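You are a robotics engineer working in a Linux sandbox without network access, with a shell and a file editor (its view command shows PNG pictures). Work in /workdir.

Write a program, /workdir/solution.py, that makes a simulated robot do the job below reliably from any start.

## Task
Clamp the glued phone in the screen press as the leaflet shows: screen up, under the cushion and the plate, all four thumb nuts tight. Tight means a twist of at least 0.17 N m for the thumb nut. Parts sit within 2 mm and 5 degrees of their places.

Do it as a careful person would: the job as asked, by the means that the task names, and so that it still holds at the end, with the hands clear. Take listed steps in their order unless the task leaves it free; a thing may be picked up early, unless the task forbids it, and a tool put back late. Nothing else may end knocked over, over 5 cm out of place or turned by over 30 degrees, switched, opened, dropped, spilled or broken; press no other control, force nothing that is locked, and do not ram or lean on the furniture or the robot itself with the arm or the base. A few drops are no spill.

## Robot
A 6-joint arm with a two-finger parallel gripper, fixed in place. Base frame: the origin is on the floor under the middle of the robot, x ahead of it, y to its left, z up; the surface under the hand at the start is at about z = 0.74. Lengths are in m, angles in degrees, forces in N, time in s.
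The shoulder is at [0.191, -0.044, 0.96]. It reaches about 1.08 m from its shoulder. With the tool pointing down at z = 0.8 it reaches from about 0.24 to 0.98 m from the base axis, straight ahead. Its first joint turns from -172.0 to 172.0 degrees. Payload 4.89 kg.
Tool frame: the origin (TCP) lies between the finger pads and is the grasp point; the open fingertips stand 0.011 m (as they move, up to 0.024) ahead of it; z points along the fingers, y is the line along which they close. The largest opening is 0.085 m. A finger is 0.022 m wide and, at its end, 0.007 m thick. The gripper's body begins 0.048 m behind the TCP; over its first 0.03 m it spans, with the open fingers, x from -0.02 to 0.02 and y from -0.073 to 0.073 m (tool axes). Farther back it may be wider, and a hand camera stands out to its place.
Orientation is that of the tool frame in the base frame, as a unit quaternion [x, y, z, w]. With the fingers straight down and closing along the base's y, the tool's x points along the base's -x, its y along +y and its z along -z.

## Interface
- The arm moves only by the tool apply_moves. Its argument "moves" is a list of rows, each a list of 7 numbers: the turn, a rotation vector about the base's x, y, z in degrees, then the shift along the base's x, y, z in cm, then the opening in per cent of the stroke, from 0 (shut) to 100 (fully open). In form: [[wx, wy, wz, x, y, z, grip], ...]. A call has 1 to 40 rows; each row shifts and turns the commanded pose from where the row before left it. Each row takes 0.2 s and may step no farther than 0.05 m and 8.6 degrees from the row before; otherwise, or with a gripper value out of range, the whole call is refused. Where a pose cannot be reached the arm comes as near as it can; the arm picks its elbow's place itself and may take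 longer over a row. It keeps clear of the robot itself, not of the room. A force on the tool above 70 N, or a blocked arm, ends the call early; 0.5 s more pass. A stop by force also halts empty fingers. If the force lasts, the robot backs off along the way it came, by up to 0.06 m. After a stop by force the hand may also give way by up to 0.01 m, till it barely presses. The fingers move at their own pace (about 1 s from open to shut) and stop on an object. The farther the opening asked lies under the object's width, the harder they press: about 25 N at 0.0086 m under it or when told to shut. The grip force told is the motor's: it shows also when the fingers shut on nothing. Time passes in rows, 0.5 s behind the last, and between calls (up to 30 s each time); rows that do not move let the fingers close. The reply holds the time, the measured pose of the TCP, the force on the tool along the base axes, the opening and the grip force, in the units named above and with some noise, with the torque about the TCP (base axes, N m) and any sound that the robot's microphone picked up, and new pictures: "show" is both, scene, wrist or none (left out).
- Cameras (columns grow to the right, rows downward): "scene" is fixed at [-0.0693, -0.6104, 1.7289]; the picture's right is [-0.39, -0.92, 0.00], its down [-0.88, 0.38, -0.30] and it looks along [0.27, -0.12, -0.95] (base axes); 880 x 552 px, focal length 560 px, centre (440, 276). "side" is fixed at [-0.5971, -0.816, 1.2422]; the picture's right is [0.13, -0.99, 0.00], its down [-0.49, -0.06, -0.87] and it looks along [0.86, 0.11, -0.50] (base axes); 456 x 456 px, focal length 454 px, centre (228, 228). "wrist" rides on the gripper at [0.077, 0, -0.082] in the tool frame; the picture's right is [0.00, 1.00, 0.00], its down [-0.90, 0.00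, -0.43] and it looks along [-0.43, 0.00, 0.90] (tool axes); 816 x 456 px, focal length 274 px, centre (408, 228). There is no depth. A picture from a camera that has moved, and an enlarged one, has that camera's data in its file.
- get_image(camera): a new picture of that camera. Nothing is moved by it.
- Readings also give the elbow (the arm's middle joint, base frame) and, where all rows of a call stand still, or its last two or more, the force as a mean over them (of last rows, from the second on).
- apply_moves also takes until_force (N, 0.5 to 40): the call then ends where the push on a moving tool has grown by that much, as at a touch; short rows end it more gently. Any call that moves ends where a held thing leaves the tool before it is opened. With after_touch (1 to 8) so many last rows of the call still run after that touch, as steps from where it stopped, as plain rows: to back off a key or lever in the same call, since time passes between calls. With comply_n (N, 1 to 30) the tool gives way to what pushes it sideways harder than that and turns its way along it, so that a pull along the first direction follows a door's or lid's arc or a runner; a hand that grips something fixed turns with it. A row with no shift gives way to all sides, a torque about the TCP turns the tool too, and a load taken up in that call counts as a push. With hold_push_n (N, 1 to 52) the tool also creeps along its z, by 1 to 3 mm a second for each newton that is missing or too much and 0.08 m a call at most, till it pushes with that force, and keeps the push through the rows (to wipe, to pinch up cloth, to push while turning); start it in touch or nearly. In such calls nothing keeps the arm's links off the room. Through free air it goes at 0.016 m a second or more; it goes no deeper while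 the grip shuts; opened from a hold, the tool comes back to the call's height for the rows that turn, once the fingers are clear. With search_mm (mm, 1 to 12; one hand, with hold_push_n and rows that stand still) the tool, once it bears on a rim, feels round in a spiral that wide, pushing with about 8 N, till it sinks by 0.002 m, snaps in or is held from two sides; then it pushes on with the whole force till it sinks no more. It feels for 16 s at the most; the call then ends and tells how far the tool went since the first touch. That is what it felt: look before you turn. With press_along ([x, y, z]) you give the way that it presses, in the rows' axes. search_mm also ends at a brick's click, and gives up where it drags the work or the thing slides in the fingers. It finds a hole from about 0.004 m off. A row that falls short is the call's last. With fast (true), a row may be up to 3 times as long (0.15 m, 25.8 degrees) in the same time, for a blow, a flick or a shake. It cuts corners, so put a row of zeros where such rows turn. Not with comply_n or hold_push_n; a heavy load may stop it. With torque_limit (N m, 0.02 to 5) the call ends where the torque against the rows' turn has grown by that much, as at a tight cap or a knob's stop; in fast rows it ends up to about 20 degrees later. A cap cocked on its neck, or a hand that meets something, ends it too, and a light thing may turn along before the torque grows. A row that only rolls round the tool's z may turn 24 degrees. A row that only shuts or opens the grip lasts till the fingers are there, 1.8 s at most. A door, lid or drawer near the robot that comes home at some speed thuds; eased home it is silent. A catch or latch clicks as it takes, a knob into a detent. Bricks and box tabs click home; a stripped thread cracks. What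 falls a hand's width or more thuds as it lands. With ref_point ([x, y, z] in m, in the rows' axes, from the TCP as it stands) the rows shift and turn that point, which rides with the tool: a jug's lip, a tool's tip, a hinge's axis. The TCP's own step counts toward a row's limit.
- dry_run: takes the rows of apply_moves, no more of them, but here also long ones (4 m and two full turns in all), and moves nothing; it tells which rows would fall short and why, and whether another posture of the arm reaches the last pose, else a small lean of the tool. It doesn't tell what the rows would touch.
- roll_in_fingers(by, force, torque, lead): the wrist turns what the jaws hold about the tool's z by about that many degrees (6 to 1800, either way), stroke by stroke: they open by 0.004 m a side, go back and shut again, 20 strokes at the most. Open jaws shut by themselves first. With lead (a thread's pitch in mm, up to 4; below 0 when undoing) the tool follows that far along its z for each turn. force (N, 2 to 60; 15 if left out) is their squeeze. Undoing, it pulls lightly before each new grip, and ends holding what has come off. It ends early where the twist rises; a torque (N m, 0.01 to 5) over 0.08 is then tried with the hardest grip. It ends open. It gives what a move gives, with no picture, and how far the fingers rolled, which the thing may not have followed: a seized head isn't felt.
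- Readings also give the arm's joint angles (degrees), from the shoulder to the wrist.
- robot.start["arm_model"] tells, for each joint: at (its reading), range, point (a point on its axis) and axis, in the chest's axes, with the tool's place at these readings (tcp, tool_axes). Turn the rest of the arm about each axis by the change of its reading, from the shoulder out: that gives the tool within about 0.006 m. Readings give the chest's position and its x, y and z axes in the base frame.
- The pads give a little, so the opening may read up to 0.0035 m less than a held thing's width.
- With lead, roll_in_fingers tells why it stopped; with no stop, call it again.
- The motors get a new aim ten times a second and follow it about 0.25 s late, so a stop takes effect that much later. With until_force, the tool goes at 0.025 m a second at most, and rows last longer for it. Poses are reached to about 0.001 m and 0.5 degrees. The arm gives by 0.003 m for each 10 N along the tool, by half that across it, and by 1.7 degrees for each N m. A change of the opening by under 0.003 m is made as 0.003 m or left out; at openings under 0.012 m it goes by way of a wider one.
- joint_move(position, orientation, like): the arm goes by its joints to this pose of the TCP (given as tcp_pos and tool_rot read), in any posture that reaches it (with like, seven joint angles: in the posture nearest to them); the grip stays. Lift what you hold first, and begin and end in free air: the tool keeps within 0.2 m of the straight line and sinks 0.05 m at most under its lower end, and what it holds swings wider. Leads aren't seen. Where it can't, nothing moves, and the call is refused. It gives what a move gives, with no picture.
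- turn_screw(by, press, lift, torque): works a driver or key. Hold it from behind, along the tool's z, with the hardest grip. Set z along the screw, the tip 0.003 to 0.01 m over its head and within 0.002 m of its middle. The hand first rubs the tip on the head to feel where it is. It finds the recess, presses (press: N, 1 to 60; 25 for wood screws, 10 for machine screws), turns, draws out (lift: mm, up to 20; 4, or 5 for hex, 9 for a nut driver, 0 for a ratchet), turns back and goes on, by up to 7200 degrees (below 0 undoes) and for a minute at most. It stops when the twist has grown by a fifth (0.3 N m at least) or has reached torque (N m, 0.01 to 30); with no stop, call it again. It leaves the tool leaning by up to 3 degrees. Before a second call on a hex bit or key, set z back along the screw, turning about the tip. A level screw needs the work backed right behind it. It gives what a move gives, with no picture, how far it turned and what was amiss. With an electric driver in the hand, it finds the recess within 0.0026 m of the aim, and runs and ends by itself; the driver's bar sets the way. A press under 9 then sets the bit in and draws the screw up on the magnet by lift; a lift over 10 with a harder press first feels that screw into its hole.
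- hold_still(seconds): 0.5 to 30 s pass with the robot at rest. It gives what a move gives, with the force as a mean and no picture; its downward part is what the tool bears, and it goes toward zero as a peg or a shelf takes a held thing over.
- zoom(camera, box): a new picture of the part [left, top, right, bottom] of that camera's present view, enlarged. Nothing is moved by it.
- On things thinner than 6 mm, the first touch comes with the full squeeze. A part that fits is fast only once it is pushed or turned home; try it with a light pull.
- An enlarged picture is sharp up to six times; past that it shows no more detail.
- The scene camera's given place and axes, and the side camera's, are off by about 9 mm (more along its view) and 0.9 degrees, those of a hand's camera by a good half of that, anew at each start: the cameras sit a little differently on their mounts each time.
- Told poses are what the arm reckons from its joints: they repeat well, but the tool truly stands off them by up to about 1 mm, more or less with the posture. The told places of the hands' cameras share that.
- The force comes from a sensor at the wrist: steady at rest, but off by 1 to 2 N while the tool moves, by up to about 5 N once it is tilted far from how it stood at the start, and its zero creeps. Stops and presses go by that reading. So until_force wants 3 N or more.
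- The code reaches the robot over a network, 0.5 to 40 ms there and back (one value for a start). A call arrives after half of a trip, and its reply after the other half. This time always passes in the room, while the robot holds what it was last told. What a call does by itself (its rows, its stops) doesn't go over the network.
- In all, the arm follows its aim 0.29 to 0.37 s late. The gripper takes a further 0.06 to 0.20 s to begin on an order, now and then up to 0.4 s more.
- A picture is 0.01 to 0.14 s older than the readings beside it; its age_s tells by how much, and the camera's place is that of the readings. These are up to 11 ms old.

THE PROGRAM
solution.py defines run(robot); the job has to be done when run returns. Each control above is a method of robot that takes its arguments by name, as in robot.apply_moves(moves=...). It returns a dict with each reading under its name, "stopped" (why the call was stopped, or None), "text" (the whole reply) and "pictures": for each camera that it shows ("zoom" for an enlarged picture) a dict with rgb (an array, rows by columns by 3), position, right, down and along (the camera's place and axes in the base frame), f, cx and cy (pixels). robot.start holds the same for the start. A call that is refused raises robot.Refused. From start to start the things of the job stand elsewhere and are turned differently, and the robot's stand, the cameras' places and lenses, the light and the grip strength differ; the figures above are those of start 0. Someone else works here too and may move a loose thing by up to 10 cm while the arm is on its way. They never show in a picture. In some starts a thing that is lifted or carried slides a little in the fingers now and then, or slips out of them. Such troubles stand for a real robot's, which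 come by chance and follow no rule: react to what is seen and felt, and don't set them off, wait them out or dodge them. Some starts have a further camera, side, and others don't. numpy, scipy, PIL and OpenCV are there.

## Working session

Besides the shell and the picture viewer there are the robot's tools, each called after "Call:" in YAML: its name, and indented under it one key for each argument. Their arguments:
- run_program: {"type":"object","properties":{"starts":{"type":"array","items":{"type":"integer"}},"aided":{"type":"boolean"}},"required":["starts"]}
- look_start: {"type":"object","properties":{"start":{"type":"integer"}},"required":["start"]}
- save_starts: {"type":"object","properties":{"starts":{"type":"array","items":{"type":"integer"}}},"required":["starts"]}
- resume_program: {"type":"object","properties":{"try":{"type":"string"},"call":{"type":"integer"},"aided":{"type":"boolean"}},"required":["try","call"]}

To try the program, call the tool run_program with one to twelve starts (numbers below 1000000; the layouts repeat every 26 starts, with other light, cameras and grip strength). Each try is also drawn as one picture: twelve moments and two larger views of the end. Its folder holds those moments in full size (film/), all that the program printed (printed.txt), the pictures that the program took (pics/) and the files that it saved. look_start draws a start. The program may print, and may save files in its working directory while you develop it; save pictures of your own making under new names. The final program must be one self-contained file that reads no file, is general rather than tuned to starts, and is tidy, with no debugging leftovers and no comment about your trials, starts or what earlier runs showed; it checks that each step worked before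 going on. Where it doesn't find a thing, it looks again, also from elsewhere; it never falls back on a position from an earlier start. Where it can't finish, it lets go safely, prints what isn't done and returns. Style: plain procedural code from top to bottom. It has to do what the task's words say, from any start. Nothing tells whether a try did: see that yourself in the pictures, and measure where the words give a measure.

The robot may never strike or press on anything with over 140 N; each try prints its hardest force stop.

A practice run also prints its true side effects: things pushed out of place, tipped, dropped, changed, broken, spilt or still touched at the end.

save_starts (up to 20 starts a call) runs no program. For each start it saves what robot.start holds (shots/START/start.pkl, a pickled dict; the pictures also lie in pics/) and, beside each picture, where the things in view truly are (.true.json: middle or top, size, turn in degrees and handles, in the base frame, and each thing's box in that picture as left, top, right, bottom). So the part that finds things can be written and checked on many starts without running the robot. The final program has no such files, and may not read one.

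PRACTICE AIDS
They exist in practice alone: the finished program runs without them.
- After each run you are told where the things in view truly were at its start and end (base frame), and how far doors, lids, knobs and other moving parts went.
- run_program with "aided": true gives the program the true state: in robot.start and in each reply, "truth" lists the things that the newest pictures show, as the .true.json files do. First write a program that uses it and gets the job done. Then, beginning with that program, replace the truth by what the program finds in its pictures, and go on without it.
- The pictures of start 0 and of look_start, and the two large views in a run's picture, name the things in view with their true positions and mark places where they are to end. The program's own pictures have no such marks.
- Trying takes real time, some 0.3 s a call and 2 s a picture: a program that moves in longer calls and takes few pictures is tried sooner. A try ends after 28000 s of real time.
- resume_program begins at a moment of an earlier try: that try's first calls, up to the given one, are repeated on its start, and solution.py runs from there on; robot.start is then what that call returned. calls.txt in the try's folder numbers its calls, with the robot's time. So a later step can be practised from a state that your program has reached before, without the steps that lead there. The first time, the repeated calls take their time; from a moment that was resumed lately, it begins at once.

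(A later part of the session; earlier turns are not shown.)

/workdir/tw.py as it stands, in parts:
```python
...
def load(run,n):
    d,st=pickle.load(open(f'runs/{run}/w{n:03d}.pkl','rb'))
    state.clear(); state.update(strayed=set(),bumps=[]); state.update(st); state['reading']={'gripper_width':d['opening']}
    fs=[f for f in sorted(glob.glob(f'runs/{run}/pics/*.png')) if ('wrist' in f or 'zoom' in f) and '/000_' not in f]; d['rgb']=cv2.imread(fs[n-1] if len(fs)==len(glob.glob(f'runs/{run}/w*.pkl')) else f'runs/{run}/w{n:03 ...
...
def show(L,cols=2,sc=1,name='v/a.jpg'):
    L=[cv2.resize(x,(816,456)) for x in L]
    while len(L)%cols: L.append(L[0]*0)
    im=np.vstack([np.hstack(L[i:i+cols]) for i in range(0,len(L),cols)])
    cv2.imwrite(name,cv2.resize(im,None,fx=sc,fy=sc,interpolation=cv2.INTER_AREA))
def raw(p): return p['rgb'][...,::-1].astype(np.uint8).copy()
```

```bash
cd /workdir && python3 -c "
exec(open('tw.py').read())
show([raw(load('021_start16',n)) for n in (22,20)]+[raw(load('021_start25',n)) for n in (23,24)])
"
```

```text
(no output)
```

View /workdir/v/a.jpg

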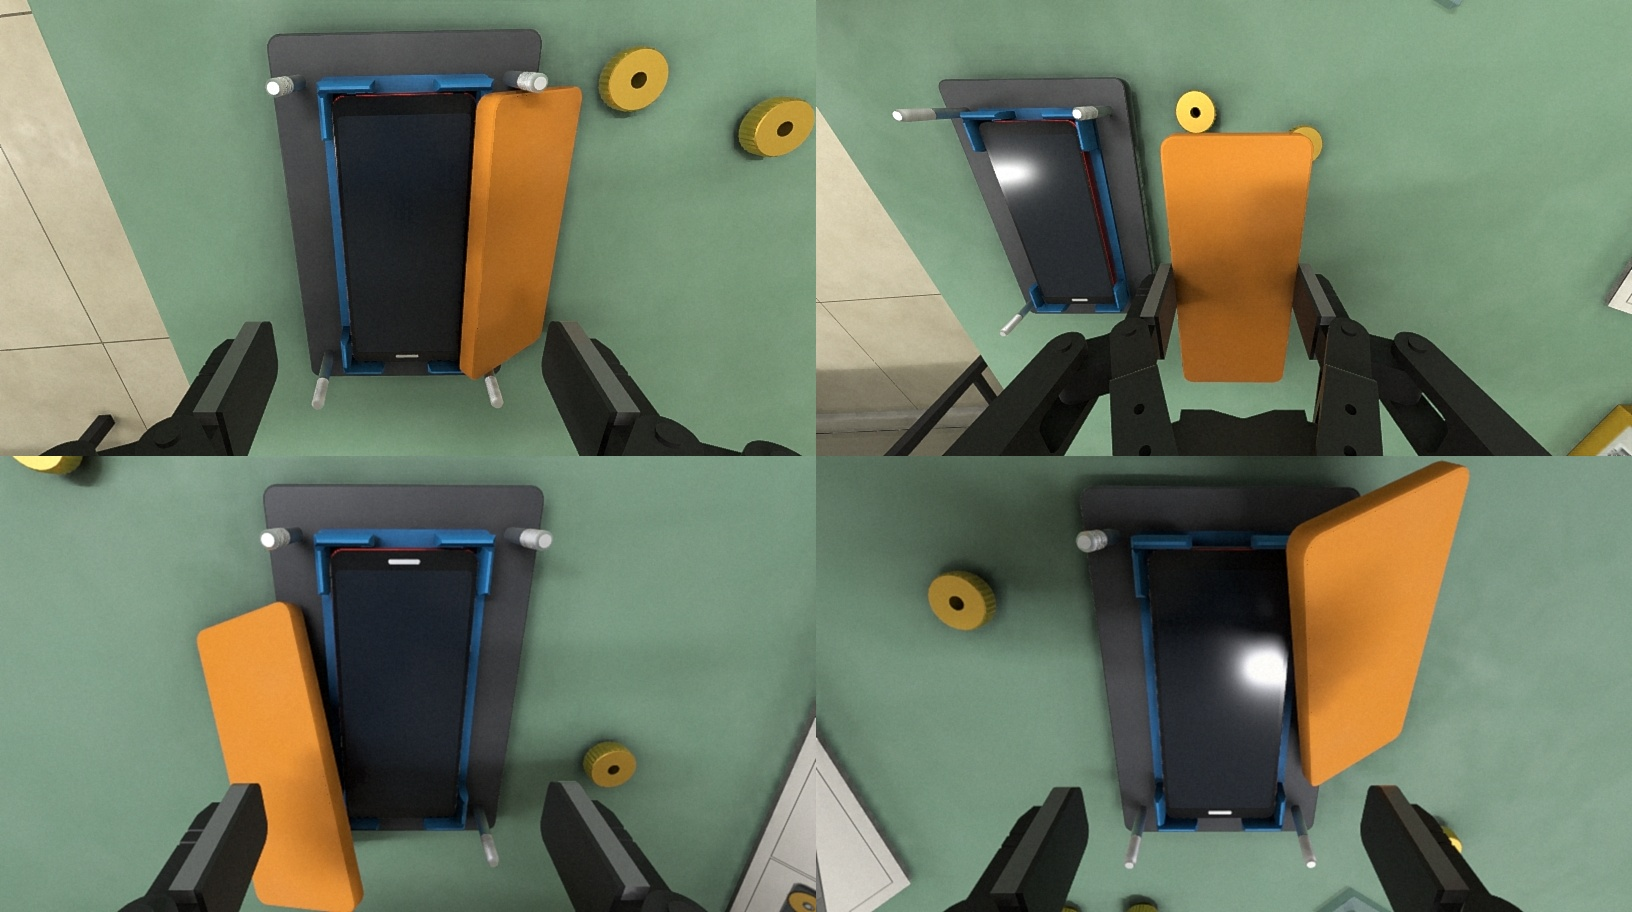

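```bash
cd /workdir && for s in 3 14 13; do echo "== $s"; grep -v -E "^ *[0-9.]* *(fit|sightings|go )" runs/021_start$s/log.txt | sed -n '/DROP phone/,$p' | cut -c1-200 | head -42; done
```

```text
== 3
   64.6      DROP phone [0.    0.075 0.   ]
   67.3      !! place Mishap('forced drop of the phone')
   67.3    !! put_in Mishap('forced drop of the phone')
   67.3  make_safe
   68.5  look_at_press
   69.9  put_in phone
   69.9    is_seated phone
   77.3    <- False
   77.3    ready_press
   77.3    find phone
   79.2      spot pic12 phone (0.4165,-0.5853,0.7406 y130.7 t0.0) -> (0.4156,-0.5907,0.7498 y139.2 t13.8)
   79.2    <- (0.4156,-0.5907,0.7498 y139.2 t13.8)
   79.2    drag_nearer phone (0.4156,-0.5907,0.7498 y139.2 t13.8)
   79.2      best_slide phone (0.4156,-0.5907,0.7498 y139.2 t13.8) <lambda> -> [-0.0201, -0.0512, 0.0]
   90.1      send 18 {'until_force': 4.0} (0.4167,-0.5926,0.7856 y-50.0 t10.1) F [0.6, 0.4, 1.1] w 0.0 stopped in row 15: the force on the tool changed by as much as was ask
   92.9      send 11 {'hold_push_n': 6, 'press_along': [0, 0, -1]} (0.3978,-0.6447,0.7696 y-50.0 t10.1) F [-0.1, 0.5, -0.6] w 0.0 
   94.1    find phone
   95.7      spot pic14 phone (0.3955,-0.6419,0.7498 y139.2 t13.8) -> (0.4145,-0.5900,0.7491 y139.0 t14.3)
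   95.7    <- (0.4145,-0.5900,0.7491 y139.0 t14.3)
   95.7    drag_nearer phone (0.4145,-0.5900,0.7491 y139.0 t14.3)
   95.7      best_slide phone (0.4145,-0.5900,0.7491 y139.0 t14.3) <lambda> -> [-0.0203, -0.0511, 0.0]
  106.1      send 18 {'until_force': 4.0} (0.4169,-0.5924,0.7854 y-49.7 t9.7) F [0.0, -0.2, 1.3] w 0.0 stopped in row 15: the force on the tool changed by as much as was ask
  108.9      send 11 {'hold_push_n': 6, 'press_along': [0, 0, -1]} (0.3973,-0.6427,0.7689 y-49.7 t9.6) F [0.4, 0.3, 0.0] w 0.0 
  110.1    find phone
  111.8      spot pic16 phone (0.3942,-0.6411,0.7491 y139.0 t14.3) -> (0.4146,-0.5904,0.7489 y139.0 t14.1)
  111.8    <- (0.4146,-0.5904,0.7489 y139.0 t14.1)
  111.8    drag_nearer phone (0.4146,-0.5904,0.7489 y139.0 t14.1)
  111.8      best_slide phone (0.4146,-0.5904,0.7489 y139.0 t14.1) <lambda> -> [-0.0203, -0.0511, 0.0]
  123.2      send 18 {'until_force': 4.0} (0.4166,-0.5924,0.7856 y-50.1 t9.9) F [0.2, 0.0, 1.2] w 0.0 stopped in row 14: the force on the tool changed by as much as was ask
  126.2      send 12 {'hold_push_n': 6, 'press_along': [0, 0, -1]} (0.3956,-0.6435,0.7683 y-50.1 t9.7) F [0.1, 0.1, 0.1] w 0.0 
  127.4    find phone
  129.0      spot pic18 phone (0.3942,-0.6415,0.7489 y139.0 t14.1) -> (0.4142,-0.5902,0.7489 y139.1 t14.2)
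  129.0    <- (0.4142,-0.5902,0.7489 y139.1 t14.2)
  129.0    drag_nearer phone (0.4142,-0.5902,0.7489 y139.1 t14.2)
  129.0      best_slide phone (0.4142,-0.5902,0.7489 y139.1 t14.2) <lambda> -> [-0.0204, -0.0511, 0.0]
  139.4      send 18 {'until_force': 4.0} (0.4168,-0.5923,0.7854 y-50.2 t10.2) F [0.5, 0.0, 0.8] w 0.0 stopped in row 14: the force on the tool changed by as much as was ask
  142.4      send 12 {'hold_push_n': 6, 'press_along': [0, 0, -1]} (0.3960,-0.6442,0.7678 y-50.2 t10.2) F [0.8, 0.3, 0.1] w 0.0 
  143.6    find phone
  145.3      spot pic20 phone (0.3938,-0.6412,0.7489 y139.1 t14.2) -> (0.4146,-0.5903,0.7492 y139.0 t14.5)
  145.3    <- (0.4146,-0.5903,0.7492 y139.0 t14.5)
  145.3    drag_nearer phone (0.4146,-0.5903,0.7492 y139.0 t14.5)
  145.3      best_slide phone (0.4146,-0.5903,0.7492 y139.0 t14.5) <lambda> -> [-0.0203, -0.0511, 0.0]
== 14
  105.6      DROP phone [-0.013 -0.086  0.   ]
  108.0      !! place Mishap('forced drop of the phone')
  108.0    !! put_in Mishap('forced drop of the phone')
  108.0  make_safe
  109.2  look_at_press
  110.7  put_in phone
  110.7    is_seated phone
  118.0    <- False
  118.0    ready_press
  118.0    find phone
  124.0      spot pic18 phone (0.6126,0.9928,0.7401 y175.0 t0.0) -> None
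  124.0      swing_to 66.45
  141.6      spot pic19 phone (0.4656,0.2998,0.7401 y0.0 t0.0) -> (0.4684,0.3136,0.7473 y1.7 t12.5)
  141.6    <- (0.4684,0.3136,0.7473 y1.7 t12.5)
  141.6    drag_nearer phone (0.4684,0.3136,0.7473 y1.7 t12.5)
  141.6      best_slide phone (0.4684,0.3136,0.7473 y1.7 t12.5) <lambda> -> [-0.0227, -0.0501, 0.0]
  155.1      send 18 {'until_force': 4.0} (0.4702,0.3152,0.7829 y50.0 t9.9) F [0.2, -0.3, 1.8] w 0.0 stopped in row 15: the force on the tool changed by as much as was ask
  157.9      send 11 {'hold_push_n': 6, 'press_along': [0, 0, -1]} (0.4470,0.2644,0.7703 y50.0 t10.1) F [-0.3, -0.5, 0.6] w 0.0 
  159.2    find phone
  165.9      spot pic21 phone (0.4458,0.2635,0.7473 y1.7 t12.5) -> (0.4640,0.3083,0.7578 y3.1 t14.8)
  165.9    <- (0.4640,0.3083,0.7578 y3.1 t14.8)
  165.9    drag_nearer phone (0.4640,0.3083,0.7578 y3.1 t14.8)
  165.9      best_slide phone (0.4640,0.3083,0.7578 y3.1 t14.8) <lambda> -> [-0.0644, -0.0384, 0.0]
  181.1      send 19 {'until_force': 4.0} (0.4690,0.3181,0.7857 y50.1 t9.9) F [0.0, -0.8, 0.5] w 0.0 
  181.1      !! drag_nearer Mishap("the fingers didn't meet the phone")
  181.1    !! put_in Mishap("the fingers didn't meet the phone")
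  181.1  make_safe
  183.4  look_at_press
  188.2  put_in phone
  188.2    is_seated phone
  195.8    <- False
  195.8    ready_press
  195.8    find phone
  197.9      spot pic26 phone (0.4640,0.3083,0.7578 y3.1 t14.8) -> (0.4683,0.3138,0.7503 y2.1 t12.1)
  197.9    <- (0.4683,0.3138,0.7503 y2.1 t12.1)
  197.9    drag_nearer phone (0.4683,0.3138,0.7503 y2.1 t12.1)
  197.9      best_slide phone (0.4683,0.3138,0.7503 y2.1 t12.1) <lambda> -> [-0.0475, -0.058, 0.0]
  209.1      send 18 {'until_force': 4.0} (0.4710,0.3139,0.7840 y0.1 t10.0) F [-0.3, -0.7, 1.4] w 0.0 stopped in row 16: the force on the tool changed by as much as was ask
  212.9      send 16 {'hold_push_n': 6, 'press_along': [0, 0, -1]} (0.4228,0.2557,0.7657 y0.1 t10.0) F [0.6, -0.6, 0.2] w 0.0 
  214.1    find phone
  215.5      spot pic28 phone (0.4208,0.2558,0.7503 y2.1 t12.1) -> (0.4679,0.3136,0.7467 y1.5 t13.8)
  215.5    <- (0.4679,0.3136,0.7467 y1.5 t13.8)
== 13
   65.4      DROP phone [0.008 0.052 0.   ]
   68.0      !! place Mishap('forced drop of the phone')
   68.0    !! put_in Mishap('forced drop of the phone')
   68.0  make_safe
   69.2  look_at_press
   70.6  put_in phone
   70.6    is_seated phone
   77.7    <- False
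   77.7    ready_press
   77.7    find phone
   79.6      spot pic12 phone (0.5559,-0.5138,0.7397 y160.5 t0.0) -> None
   79.6      swing_to -14.09
   94.2      swing_to -104.1
  123.1      !! find Mishap("the phone can't be found")
  123.1    !! put_in Mishap("the phone can't be found")
  123.1  make_safe
  125.3  look_at_press
  127.4  put_in phone
  127.4    is_seated phone
  134.4    <- False
  134.4    ready_press
  134.4    find phone
  134.4      swing_to -14.09
  146.5      swing_to -104.1
  174.6      !! find Mishap("the phone can't be found")
  174.6    !! put_in Mishap("the phone can't be found")
  174.6  make_safe
  177.1  look_at_press
  179.1  put_in phone
  179.1    is_seated phone
  186.2    <- False
  186.2    ready_press
  186.2    find phone
  186.2      swing_to -14.09
  198.9      swing_to -104.1
  231.1      !! find Mishap("the phone can't be found")
  231.1    !! put_in Mishap("the phone can't be found")
  231.1  make_safe
  233.2  look_at_press
  235.2  put_in phone
  235.2    is_seated phone
  242.3    <- False
```

```bash
cd /workdir && for s in 9 10 7; do echo "== $s"; grep -v -E "^ *[0-9.]* *(fit|sightings|go )" runs/021_start$s/log.txt | sed -n '/DROP cushion/,$p' | cut -c1-200 | head -42; done
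```

```text
== 9
  191.2      DROP cushion [ 0.001 -0.078  0.   ]
  194.0      !! place Mishap('forced drop of the cushion')
  194.0    !! put_in Mishap('forced drop of the cushion')
  194.0  make_safe
  195.2  look_at_press
  196.7  put_in cushion
  196.7    is_seated cushion
  204.4    <- False
  204.4    ready_press
  204.4    find cushion
  206.4      spot pic27 cushion (0.8254,0.1167,0.7398 y122.3 t0.0) -> (0.8295,0.1135,0.7476 y130.5 t14.8)
  206.4    <- (0.8295,0.1135,0.7476 y130.5 t14.8)
  206.4    drag_nearer cushion (0.8295,0.1135,0.7476 y130.5 t14.8)
  206.4      best_slide cushion (0.8295,0.1135,0.7476 y130.5 t14.8) <lambda> -> [0.0728, 0.0179, 0.0]
  218.1      send 18 {'until_force': 4.0} (0.8316,0.1121,0.7839 y-19.9 t10.0) F [0.0, -0.5, 1.4] w 0.0 stopped in row 14: the force on the tool changed by as much as was ask
  222.0      send 16 {'hold_push_n': 6, 'press_along': [0, 0, -1]} (0.9041,0.1299,0.7649 y-19.9 t9.9) F [-3.5, -0.9, 5.5] w 0.0 
  223.3    find cushion
  225.4      spot pic29 cushion (0.9023,0.1314,0.7476 y130.5 t14.8) -> (0.8290,0.1146,0.7485 y130.7 t15.0)
  225.4    <- (0.8290,0.1146,0.7485 y130.7 t15.0)
  225.4    drag_nearer cushion (0.8290,0.1146,0.7485 y130.7 t15.0)
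  225.4      best_slide cushion (0.8290,0.1146,0.7485 y130.7 t15.0) <lambda> -> [0.0481, 0.0267, 0.0]
  238.2      send 18 {'until_force': 4.0} (0.8327,0.1134,0.7835 y-19.9 t10.0) F [-0.1, -0.1, 1.5] w 0.0 stopped in row 15: the force on the tool changed by as much as was ask
  241.3      send 12 {'hold_push_n': 6, 'press_along': [0, 0, -1]} (0.8803,0.1393,0.7677 y-20.3 t9.9) F [-0.8, -0.4, 1.3] w 0.0 
  242.6    find cushion
  244.7      spot pic31 cushion (0.8771,0.1413,0.7485 y130.7 t15.0) -> (0.8294,0.1141,0.7488 y130.8 t15.0)
  244.7    <- (0.8294,0.1141,0.7488 y130.8 t15.0)
  244.7    drag_nearer cushion (0.8294,0.1141,0.7488 y130.8 t15.0)
  244.7      best_slide cushion (0.8294,0.1141,0.7488 y130.8 t15.0) <lambda> -> [0.0534, 0.0133, 0.0]
  257.4      send 18 {'until_force': 4.0} (0.8315,0.1124,0.7838 y-20.0 t10.1) F [-0.5, -0.5, 2.0] w 0.0 stopped in row 15: the force on the tool changed by as much as was ask
  260.5      send 12 {'hold_push_n': 6, 'press_along': [0, 0, -1]} (0.8845,0.1258,0.7695 y-20.0 t10.1) F [-0.8, -0.4, 0.8] w 0.0 
  261.8    find cushion
  264.0      spot pic33 cushion (0.8828,0.1274,0.7488 y130.8 t15.0) -> (0.8294,0.1141,0.7489 y130.9 t14.8)
  264.0    <- (0.8294,0.1141,0.7489 y130.9 t14.8)
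  264.0    drag_nearer cushion (0.8294,0.1141,0.7489 y130.9 t14.8)
  264.0      best_slide cushion (0.8294,0.1141,0.7489 y130.9 t14.8) <lambda> -> [0.0534, 0.0133, 0.0]
  276.6      send 19 {'until_force': 4.0} (0.8324,0.1130,0.7837 y-19.5 t10.0) F [-0.5, -0.6, 1.4] w 0.0 stopped in row 15: the force on the tool changed by as much as was ask
  279.5      send 11 {'hold_push_n': 6, 'press_along': [0, 0, -1]} (0.8860,0.1261,0.7701 y-19.5 t10.0) F [-1.4, -1.0, 0.6] w 0.0 
  280.8    find cushion
  282.9      spot pic35 cushion (0.8827,0.1273,0.7489 y130.9 t14.8) -> (0.8302,0.1144,0.7488 y130.2 t14.4)
  282.9    <- (0.8302,0.1144,0.7488 y130.2 t14.4)
  282.9    drag_nearer cushion (0.8302,0.1144,0.7488 y130.2 t14.4)
  282.9      best_slide cushion (0.8302,0.1144,0.7488 y130.2 t14.4) <lambda> -> [0.0481, 0.0266, 0.0]
== 10
  165.6      DROP cushion [0.005 0.096 0.   ]
  168.3      !! place Mishap('forced drop of the cushion')
  168.3    !! put_in Mishap('forced drop of the cushion')
  168.3  make_safe
  169.3  look_at_press
  171.0  put_in cushion
  171.0    is_seated cushion
  174.3    <- False
  174.3    ready_press
  174.3    find cushion
  176.4      spot pic28 cushion (0.8292,0.0852,0.7399 y-170.5 t0.0) -> (0.8447,0.0552,0.7530 y7.3 t23.1)
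  176.4    <- (0.8447,0.0552,0.7530 y7.3 t23.1)
  176.4    drag_nearer cushion (0.8447,0.0552,0.7530 y7.3 t23.1)
  176.4      best_slide cushion (0.8447,0.0552,0.7530 y7.3 t23.1) <lambda> -> [-0.0337, 0.067, 0.0]
  190.5      send 18 {'until_force': 4.0} (0.8455,0.0556,0.7903 y19.5 t10.3) F [0.3, 0.5, 1.4] w 0.0 stopped in row 11: the force on the tool changed by as much as was ask
  194.1      send 15 {'hold_push_n': 6, 'press_along': [0, 0, -1]} (0.8134,0.1221,0.7653 y19.6 t10.3) F [0.8, -2.6, 6.4] w 0.0 
  195.4    find cushion
  201.9      spot pic30 cushion (0.8110,0.1222,0.7530 y7.3 t23.1) -> (0.8449,0.0559,0.7536 y7.0 t24.5)
  201.9    <- (0.8449,0.0559,0.7536 y7.0 t24.5)
  201.9    drag_nearer cushion (0.8449,0.0559,0.7536 y7.0 t24.5)
  201.9      best_slide cushion (0.8449,0.0559,0.7536 y7.0 t24.5) <lambda> -> [-0.05, 0.0559, 0.0]
  216.8      send 18 {'until_force': 4.0} (0.8457,0.0553,0.7897 y19.9 t10.2) F [0.1, 0.4, 1.9] w 0.0 stopped in row 14: the force on the tool changed by as much as was ask
  220.7      send 16 {'hold_push_n': 6, 'press_along': [0, 0, -1]} (0.7968,0.1109,0.7652 y19.9 t10.2) F [1.1, -1.3, 4.5] w 0.0 
  221.9    find cushion
  227.6      spot pic32 cushion (0.7950,0.1118,0.7536 y7.0 t24.5) -> (0.8454,0.0570,0.7503 y5.2 t15.9)
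  227.6    <- (0.8454,0.0570,0.7503 y5.2 t15.9)
  227.6    drag_nearer cushion (0.8454,0.0570,0.7503 y5.2 t15.9)
  227.6      best_slide cushion (0.8454,0.0570,0.7503 y5.2 t15.9) <lambda> -> [-0.034, 0.0669, 0.0]
  242.8      send 18 {'until_force': 4.0} (0.8454,0.0574,0.7866 y20.0 t10.2) F [-0.4, 0.8, 1.3] w 0.0 stopped in row 14: the force on the tool changed by as much as was ask
  246.4      send 15 {'hold_push_n': 6, 'press_along': [0, 0, -1]} (0.8116,0.1242,0.7652 y20.0 t9.9) F [0.8, -2.6, 5.5] w 0.0 
  247.7    find cushion
  253.1      spot pic34 cushion (0.8114,0.1238,0.7503 y5.2 t15.9) -> (0.8446,0.0569,0.7506 y5.1 t16.3)
  253.1    <- (0.8446,0.0569,0.7506 y5.1 t16.3)
  253.1    drag_nearer cushion (0.8446,0.0569,0.7506 y5.1 t16.3)
  253.1      best_slide cushion (0.8446,0.0569,0.7506 y5.1 t16.3) <lambda> -> [-0.0156, 0.0734, 0.0]
  268.0      send 18 {'until_force': 4.0} (0.8453,0.0569,0.7869 y20.0 t9.9) F [0.1, 0.7, 1.1] w 0.0 stopped in row 14: the force on the tool changed by as much as was ask
  271.9      send 16 {'hold_push_n': 6, 'press_along': [0, 0, -1]} (0.8306,0.1291,0.7652 y20.1 t10.0) F [-0.4, -3.7, 7.3] w 0.0 
  273.1    find cushion
  278.6      spot pic36 cushion (0.8290,0.1303,0.7506 y5.1 t16.3) -> (0.8441,0.0564,0.7505 y5.3 t17.8)
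  278.6    <- (0.8441,0.0564,0.7505 y5.3 t17.8)
  278.6    drag_nearer cushion (0.8441,0.0564,0.7505 y5.3 t17.8)
  278.6      best_slide cushion (0.8441,0.0564,0.7505 y5.3 t17.8) <lambda> -> [-0.0156, 0.0734, 0.0]
== 7
  207.8      DROP cushion [ 0.005 -0.066  0.   ]
  210.5      !! place Mishap('forced drop of the cushion')
  210.5    !! put_in Mishap('forced drop of the cushion')
  210.5  make_safe
  211.5  look_at_press
  213.0  put_in cushion
  213.0    is_seated cushion
  220.7    <- False
  220.7    ready_press
  220.7    find cushion
  222.7      spot pic29 cushion (0.6246,-0.5218,0.7396 y7.5 t0.0) -> (0.6249,-0.5352,0.7480 y0.2 t12.8)
  222.7    <- (0.6249,-0.5352,0.7480 y0.2 t12.8)
  222.7    drag_nearer cushion (0.6249,-0.5352,0.7480 y0.2 t12.8)
  222.7      best_slide cushion (0.6249,-0.5352,0.7480 y0.2 t12.8) <lambda> -> [-0.035, -0.0663, 0.0]
  235.7      send 18 {'until_force': 4.0} (0.6254,-0.5383,0.7835 y-70.1 t10.0) F [0.9, -0.5, 0.2] w 0.0 stopped in row 14: the force on the tool changed by as much as was ask
  239.3      send 15 {'hold_push_n': 6, 'press_along': [0, 0, -1]} (0.5919,-0.6032,0.7649 y-70.1 t9.9) F [2.0, 3.9, 5.9] w 0.0 
  240.6    find cushion
  244.6      spot pic31 cushion (0.5899,-0.6015,0.7480 y0.2 t12.8) -> (0.6242,-0.5359,0.7496 y0.4 t13.4)
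  244.6    <- (0.6242,-0.5359,0.7496 y0.4 t13.4)
  244.6    drag_nearer cushion (0.6242,-0.5359,0.7496 y0.4 t13.4)
  244.6      best_slide cushion (0.6242,-0.5359,0.7496 y0.4 t13.4) <lambda> -> [-0.0124, -0.0536, 0.0]
  259.7      send 19 {'until_force': 4.0} (0.6255,-0.5383,0.7837 y-70.1 t10.1) F [0.9, -0.2, 0.1] w 0.0 stopped in row 18: the force on the tool changed by as much as was ask
  261.7      send 11 {'hold_push_n': 6, 'press_along': [0, 0, -1]} (0.6196,-0.5657,0.7757 y-69.6 t10.1) F [0.5, -0.2, -0.7] w 0.0 stopped in row 8: the force on the tool passed its limit at 70 N (the 
  262.9    find cushion
  267.2      spot pic33 cushion (0.6118,-0.5895,0.7496 y0.4 t13.4) -> (0.6247,-0.5350,0.7494 y0.8 t13.2)
  267.2    <- (0.6247,-0.5350,0.7494 y0.8 t13.2)
  267.2    drag_nearer cushion (0.6247,-0.5350,0.7494 y0.8 t13.2)
  267.2      best_slide cushion (0.6247,-0.5350,0.7494 y0.8 t13.2) <lambda> -> [-0.0122, -0.0536, 0.0]
  281.8      send 18 {'until_force': 4.0} (0.6256,-0.5374,0.7837 y-70.0 t10.2) F [0.8, -0.2, -0.2] w 0.0 stopped in row 15: the force on the tool changed by as much as was ask
  283.4      send 11 {'hold_push_n': 6, 'press_along': [0, 0, -1]} (0.6222,-0.5549,0.7800 y-69.9 t9.8) F [1.1, -0.7, 1.0] w 0.0 stopped in row 6: the force on the tool passed its limit at 70 N (the 
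  284.6    find cushion
  288.7      spot pic35 cushion (0.6125,-0.5886,0.7494 y0.8 t13.2) -> (0.6247,-0.5353,0.7492 y0.8 t13.6)
  288.7    <- (0.6247,-0.5353,0.7492 y0.8 t13.6)
  288.7    drag_nearer cushion (0.6247,-0.5353,0.7492 y0.8 t13.6)
  288.7      best_slide cushion (0.6247,-0.5353,0.7492 y0.8 t13.6) <lambda> -> [-0.0122, -0.0536, 0.0]
  303.1      send 18 {'until_force': 4.0} (0.6259,-0.5377,0.7836 y-70.2 t10.2) F [0.8, -0.2, -0.4] w 0.0 stopped in row 15: the force on the tool changed by as much as was ask
  306.0      send 11 {'hold_push_n': 6, 'press_along': [0, 0, -1]} (0.6142,-0.5910,0.7650 y-70.2 t10.1) F [1.4, 1.9, 2.5] w 0.0 
  307.2    find cushion
  311.3      spot pic37 cushion (0.6125,-0.5889,0.7492 y0.8 t13.6) -> (0.6246,-0.5355,0.7495 y0.7 t13.3)
  311.3    <- (0.6246,-0.5355,0.7495 y0.7 t13.3)
  311.3    drag_nearer cushion (0.6246,-0.5355,0.7495 y0.7 t13.3)
  311.3      best_slide cushion (0.6246,-0.5355,0.7495 y0.7 t13.3) <lambda> -> [-0.0123, -0.0536, 0.0]
```

```bash
cd /workdir && python3 -c "
exec(open('tw.py').read())
show([raw(load('021_start%d'%s,n)) for s,n in ((3,12),(14,19),(13,12),(9,27),(10,28),(7,29))])
"
```

```text
(no output)
```

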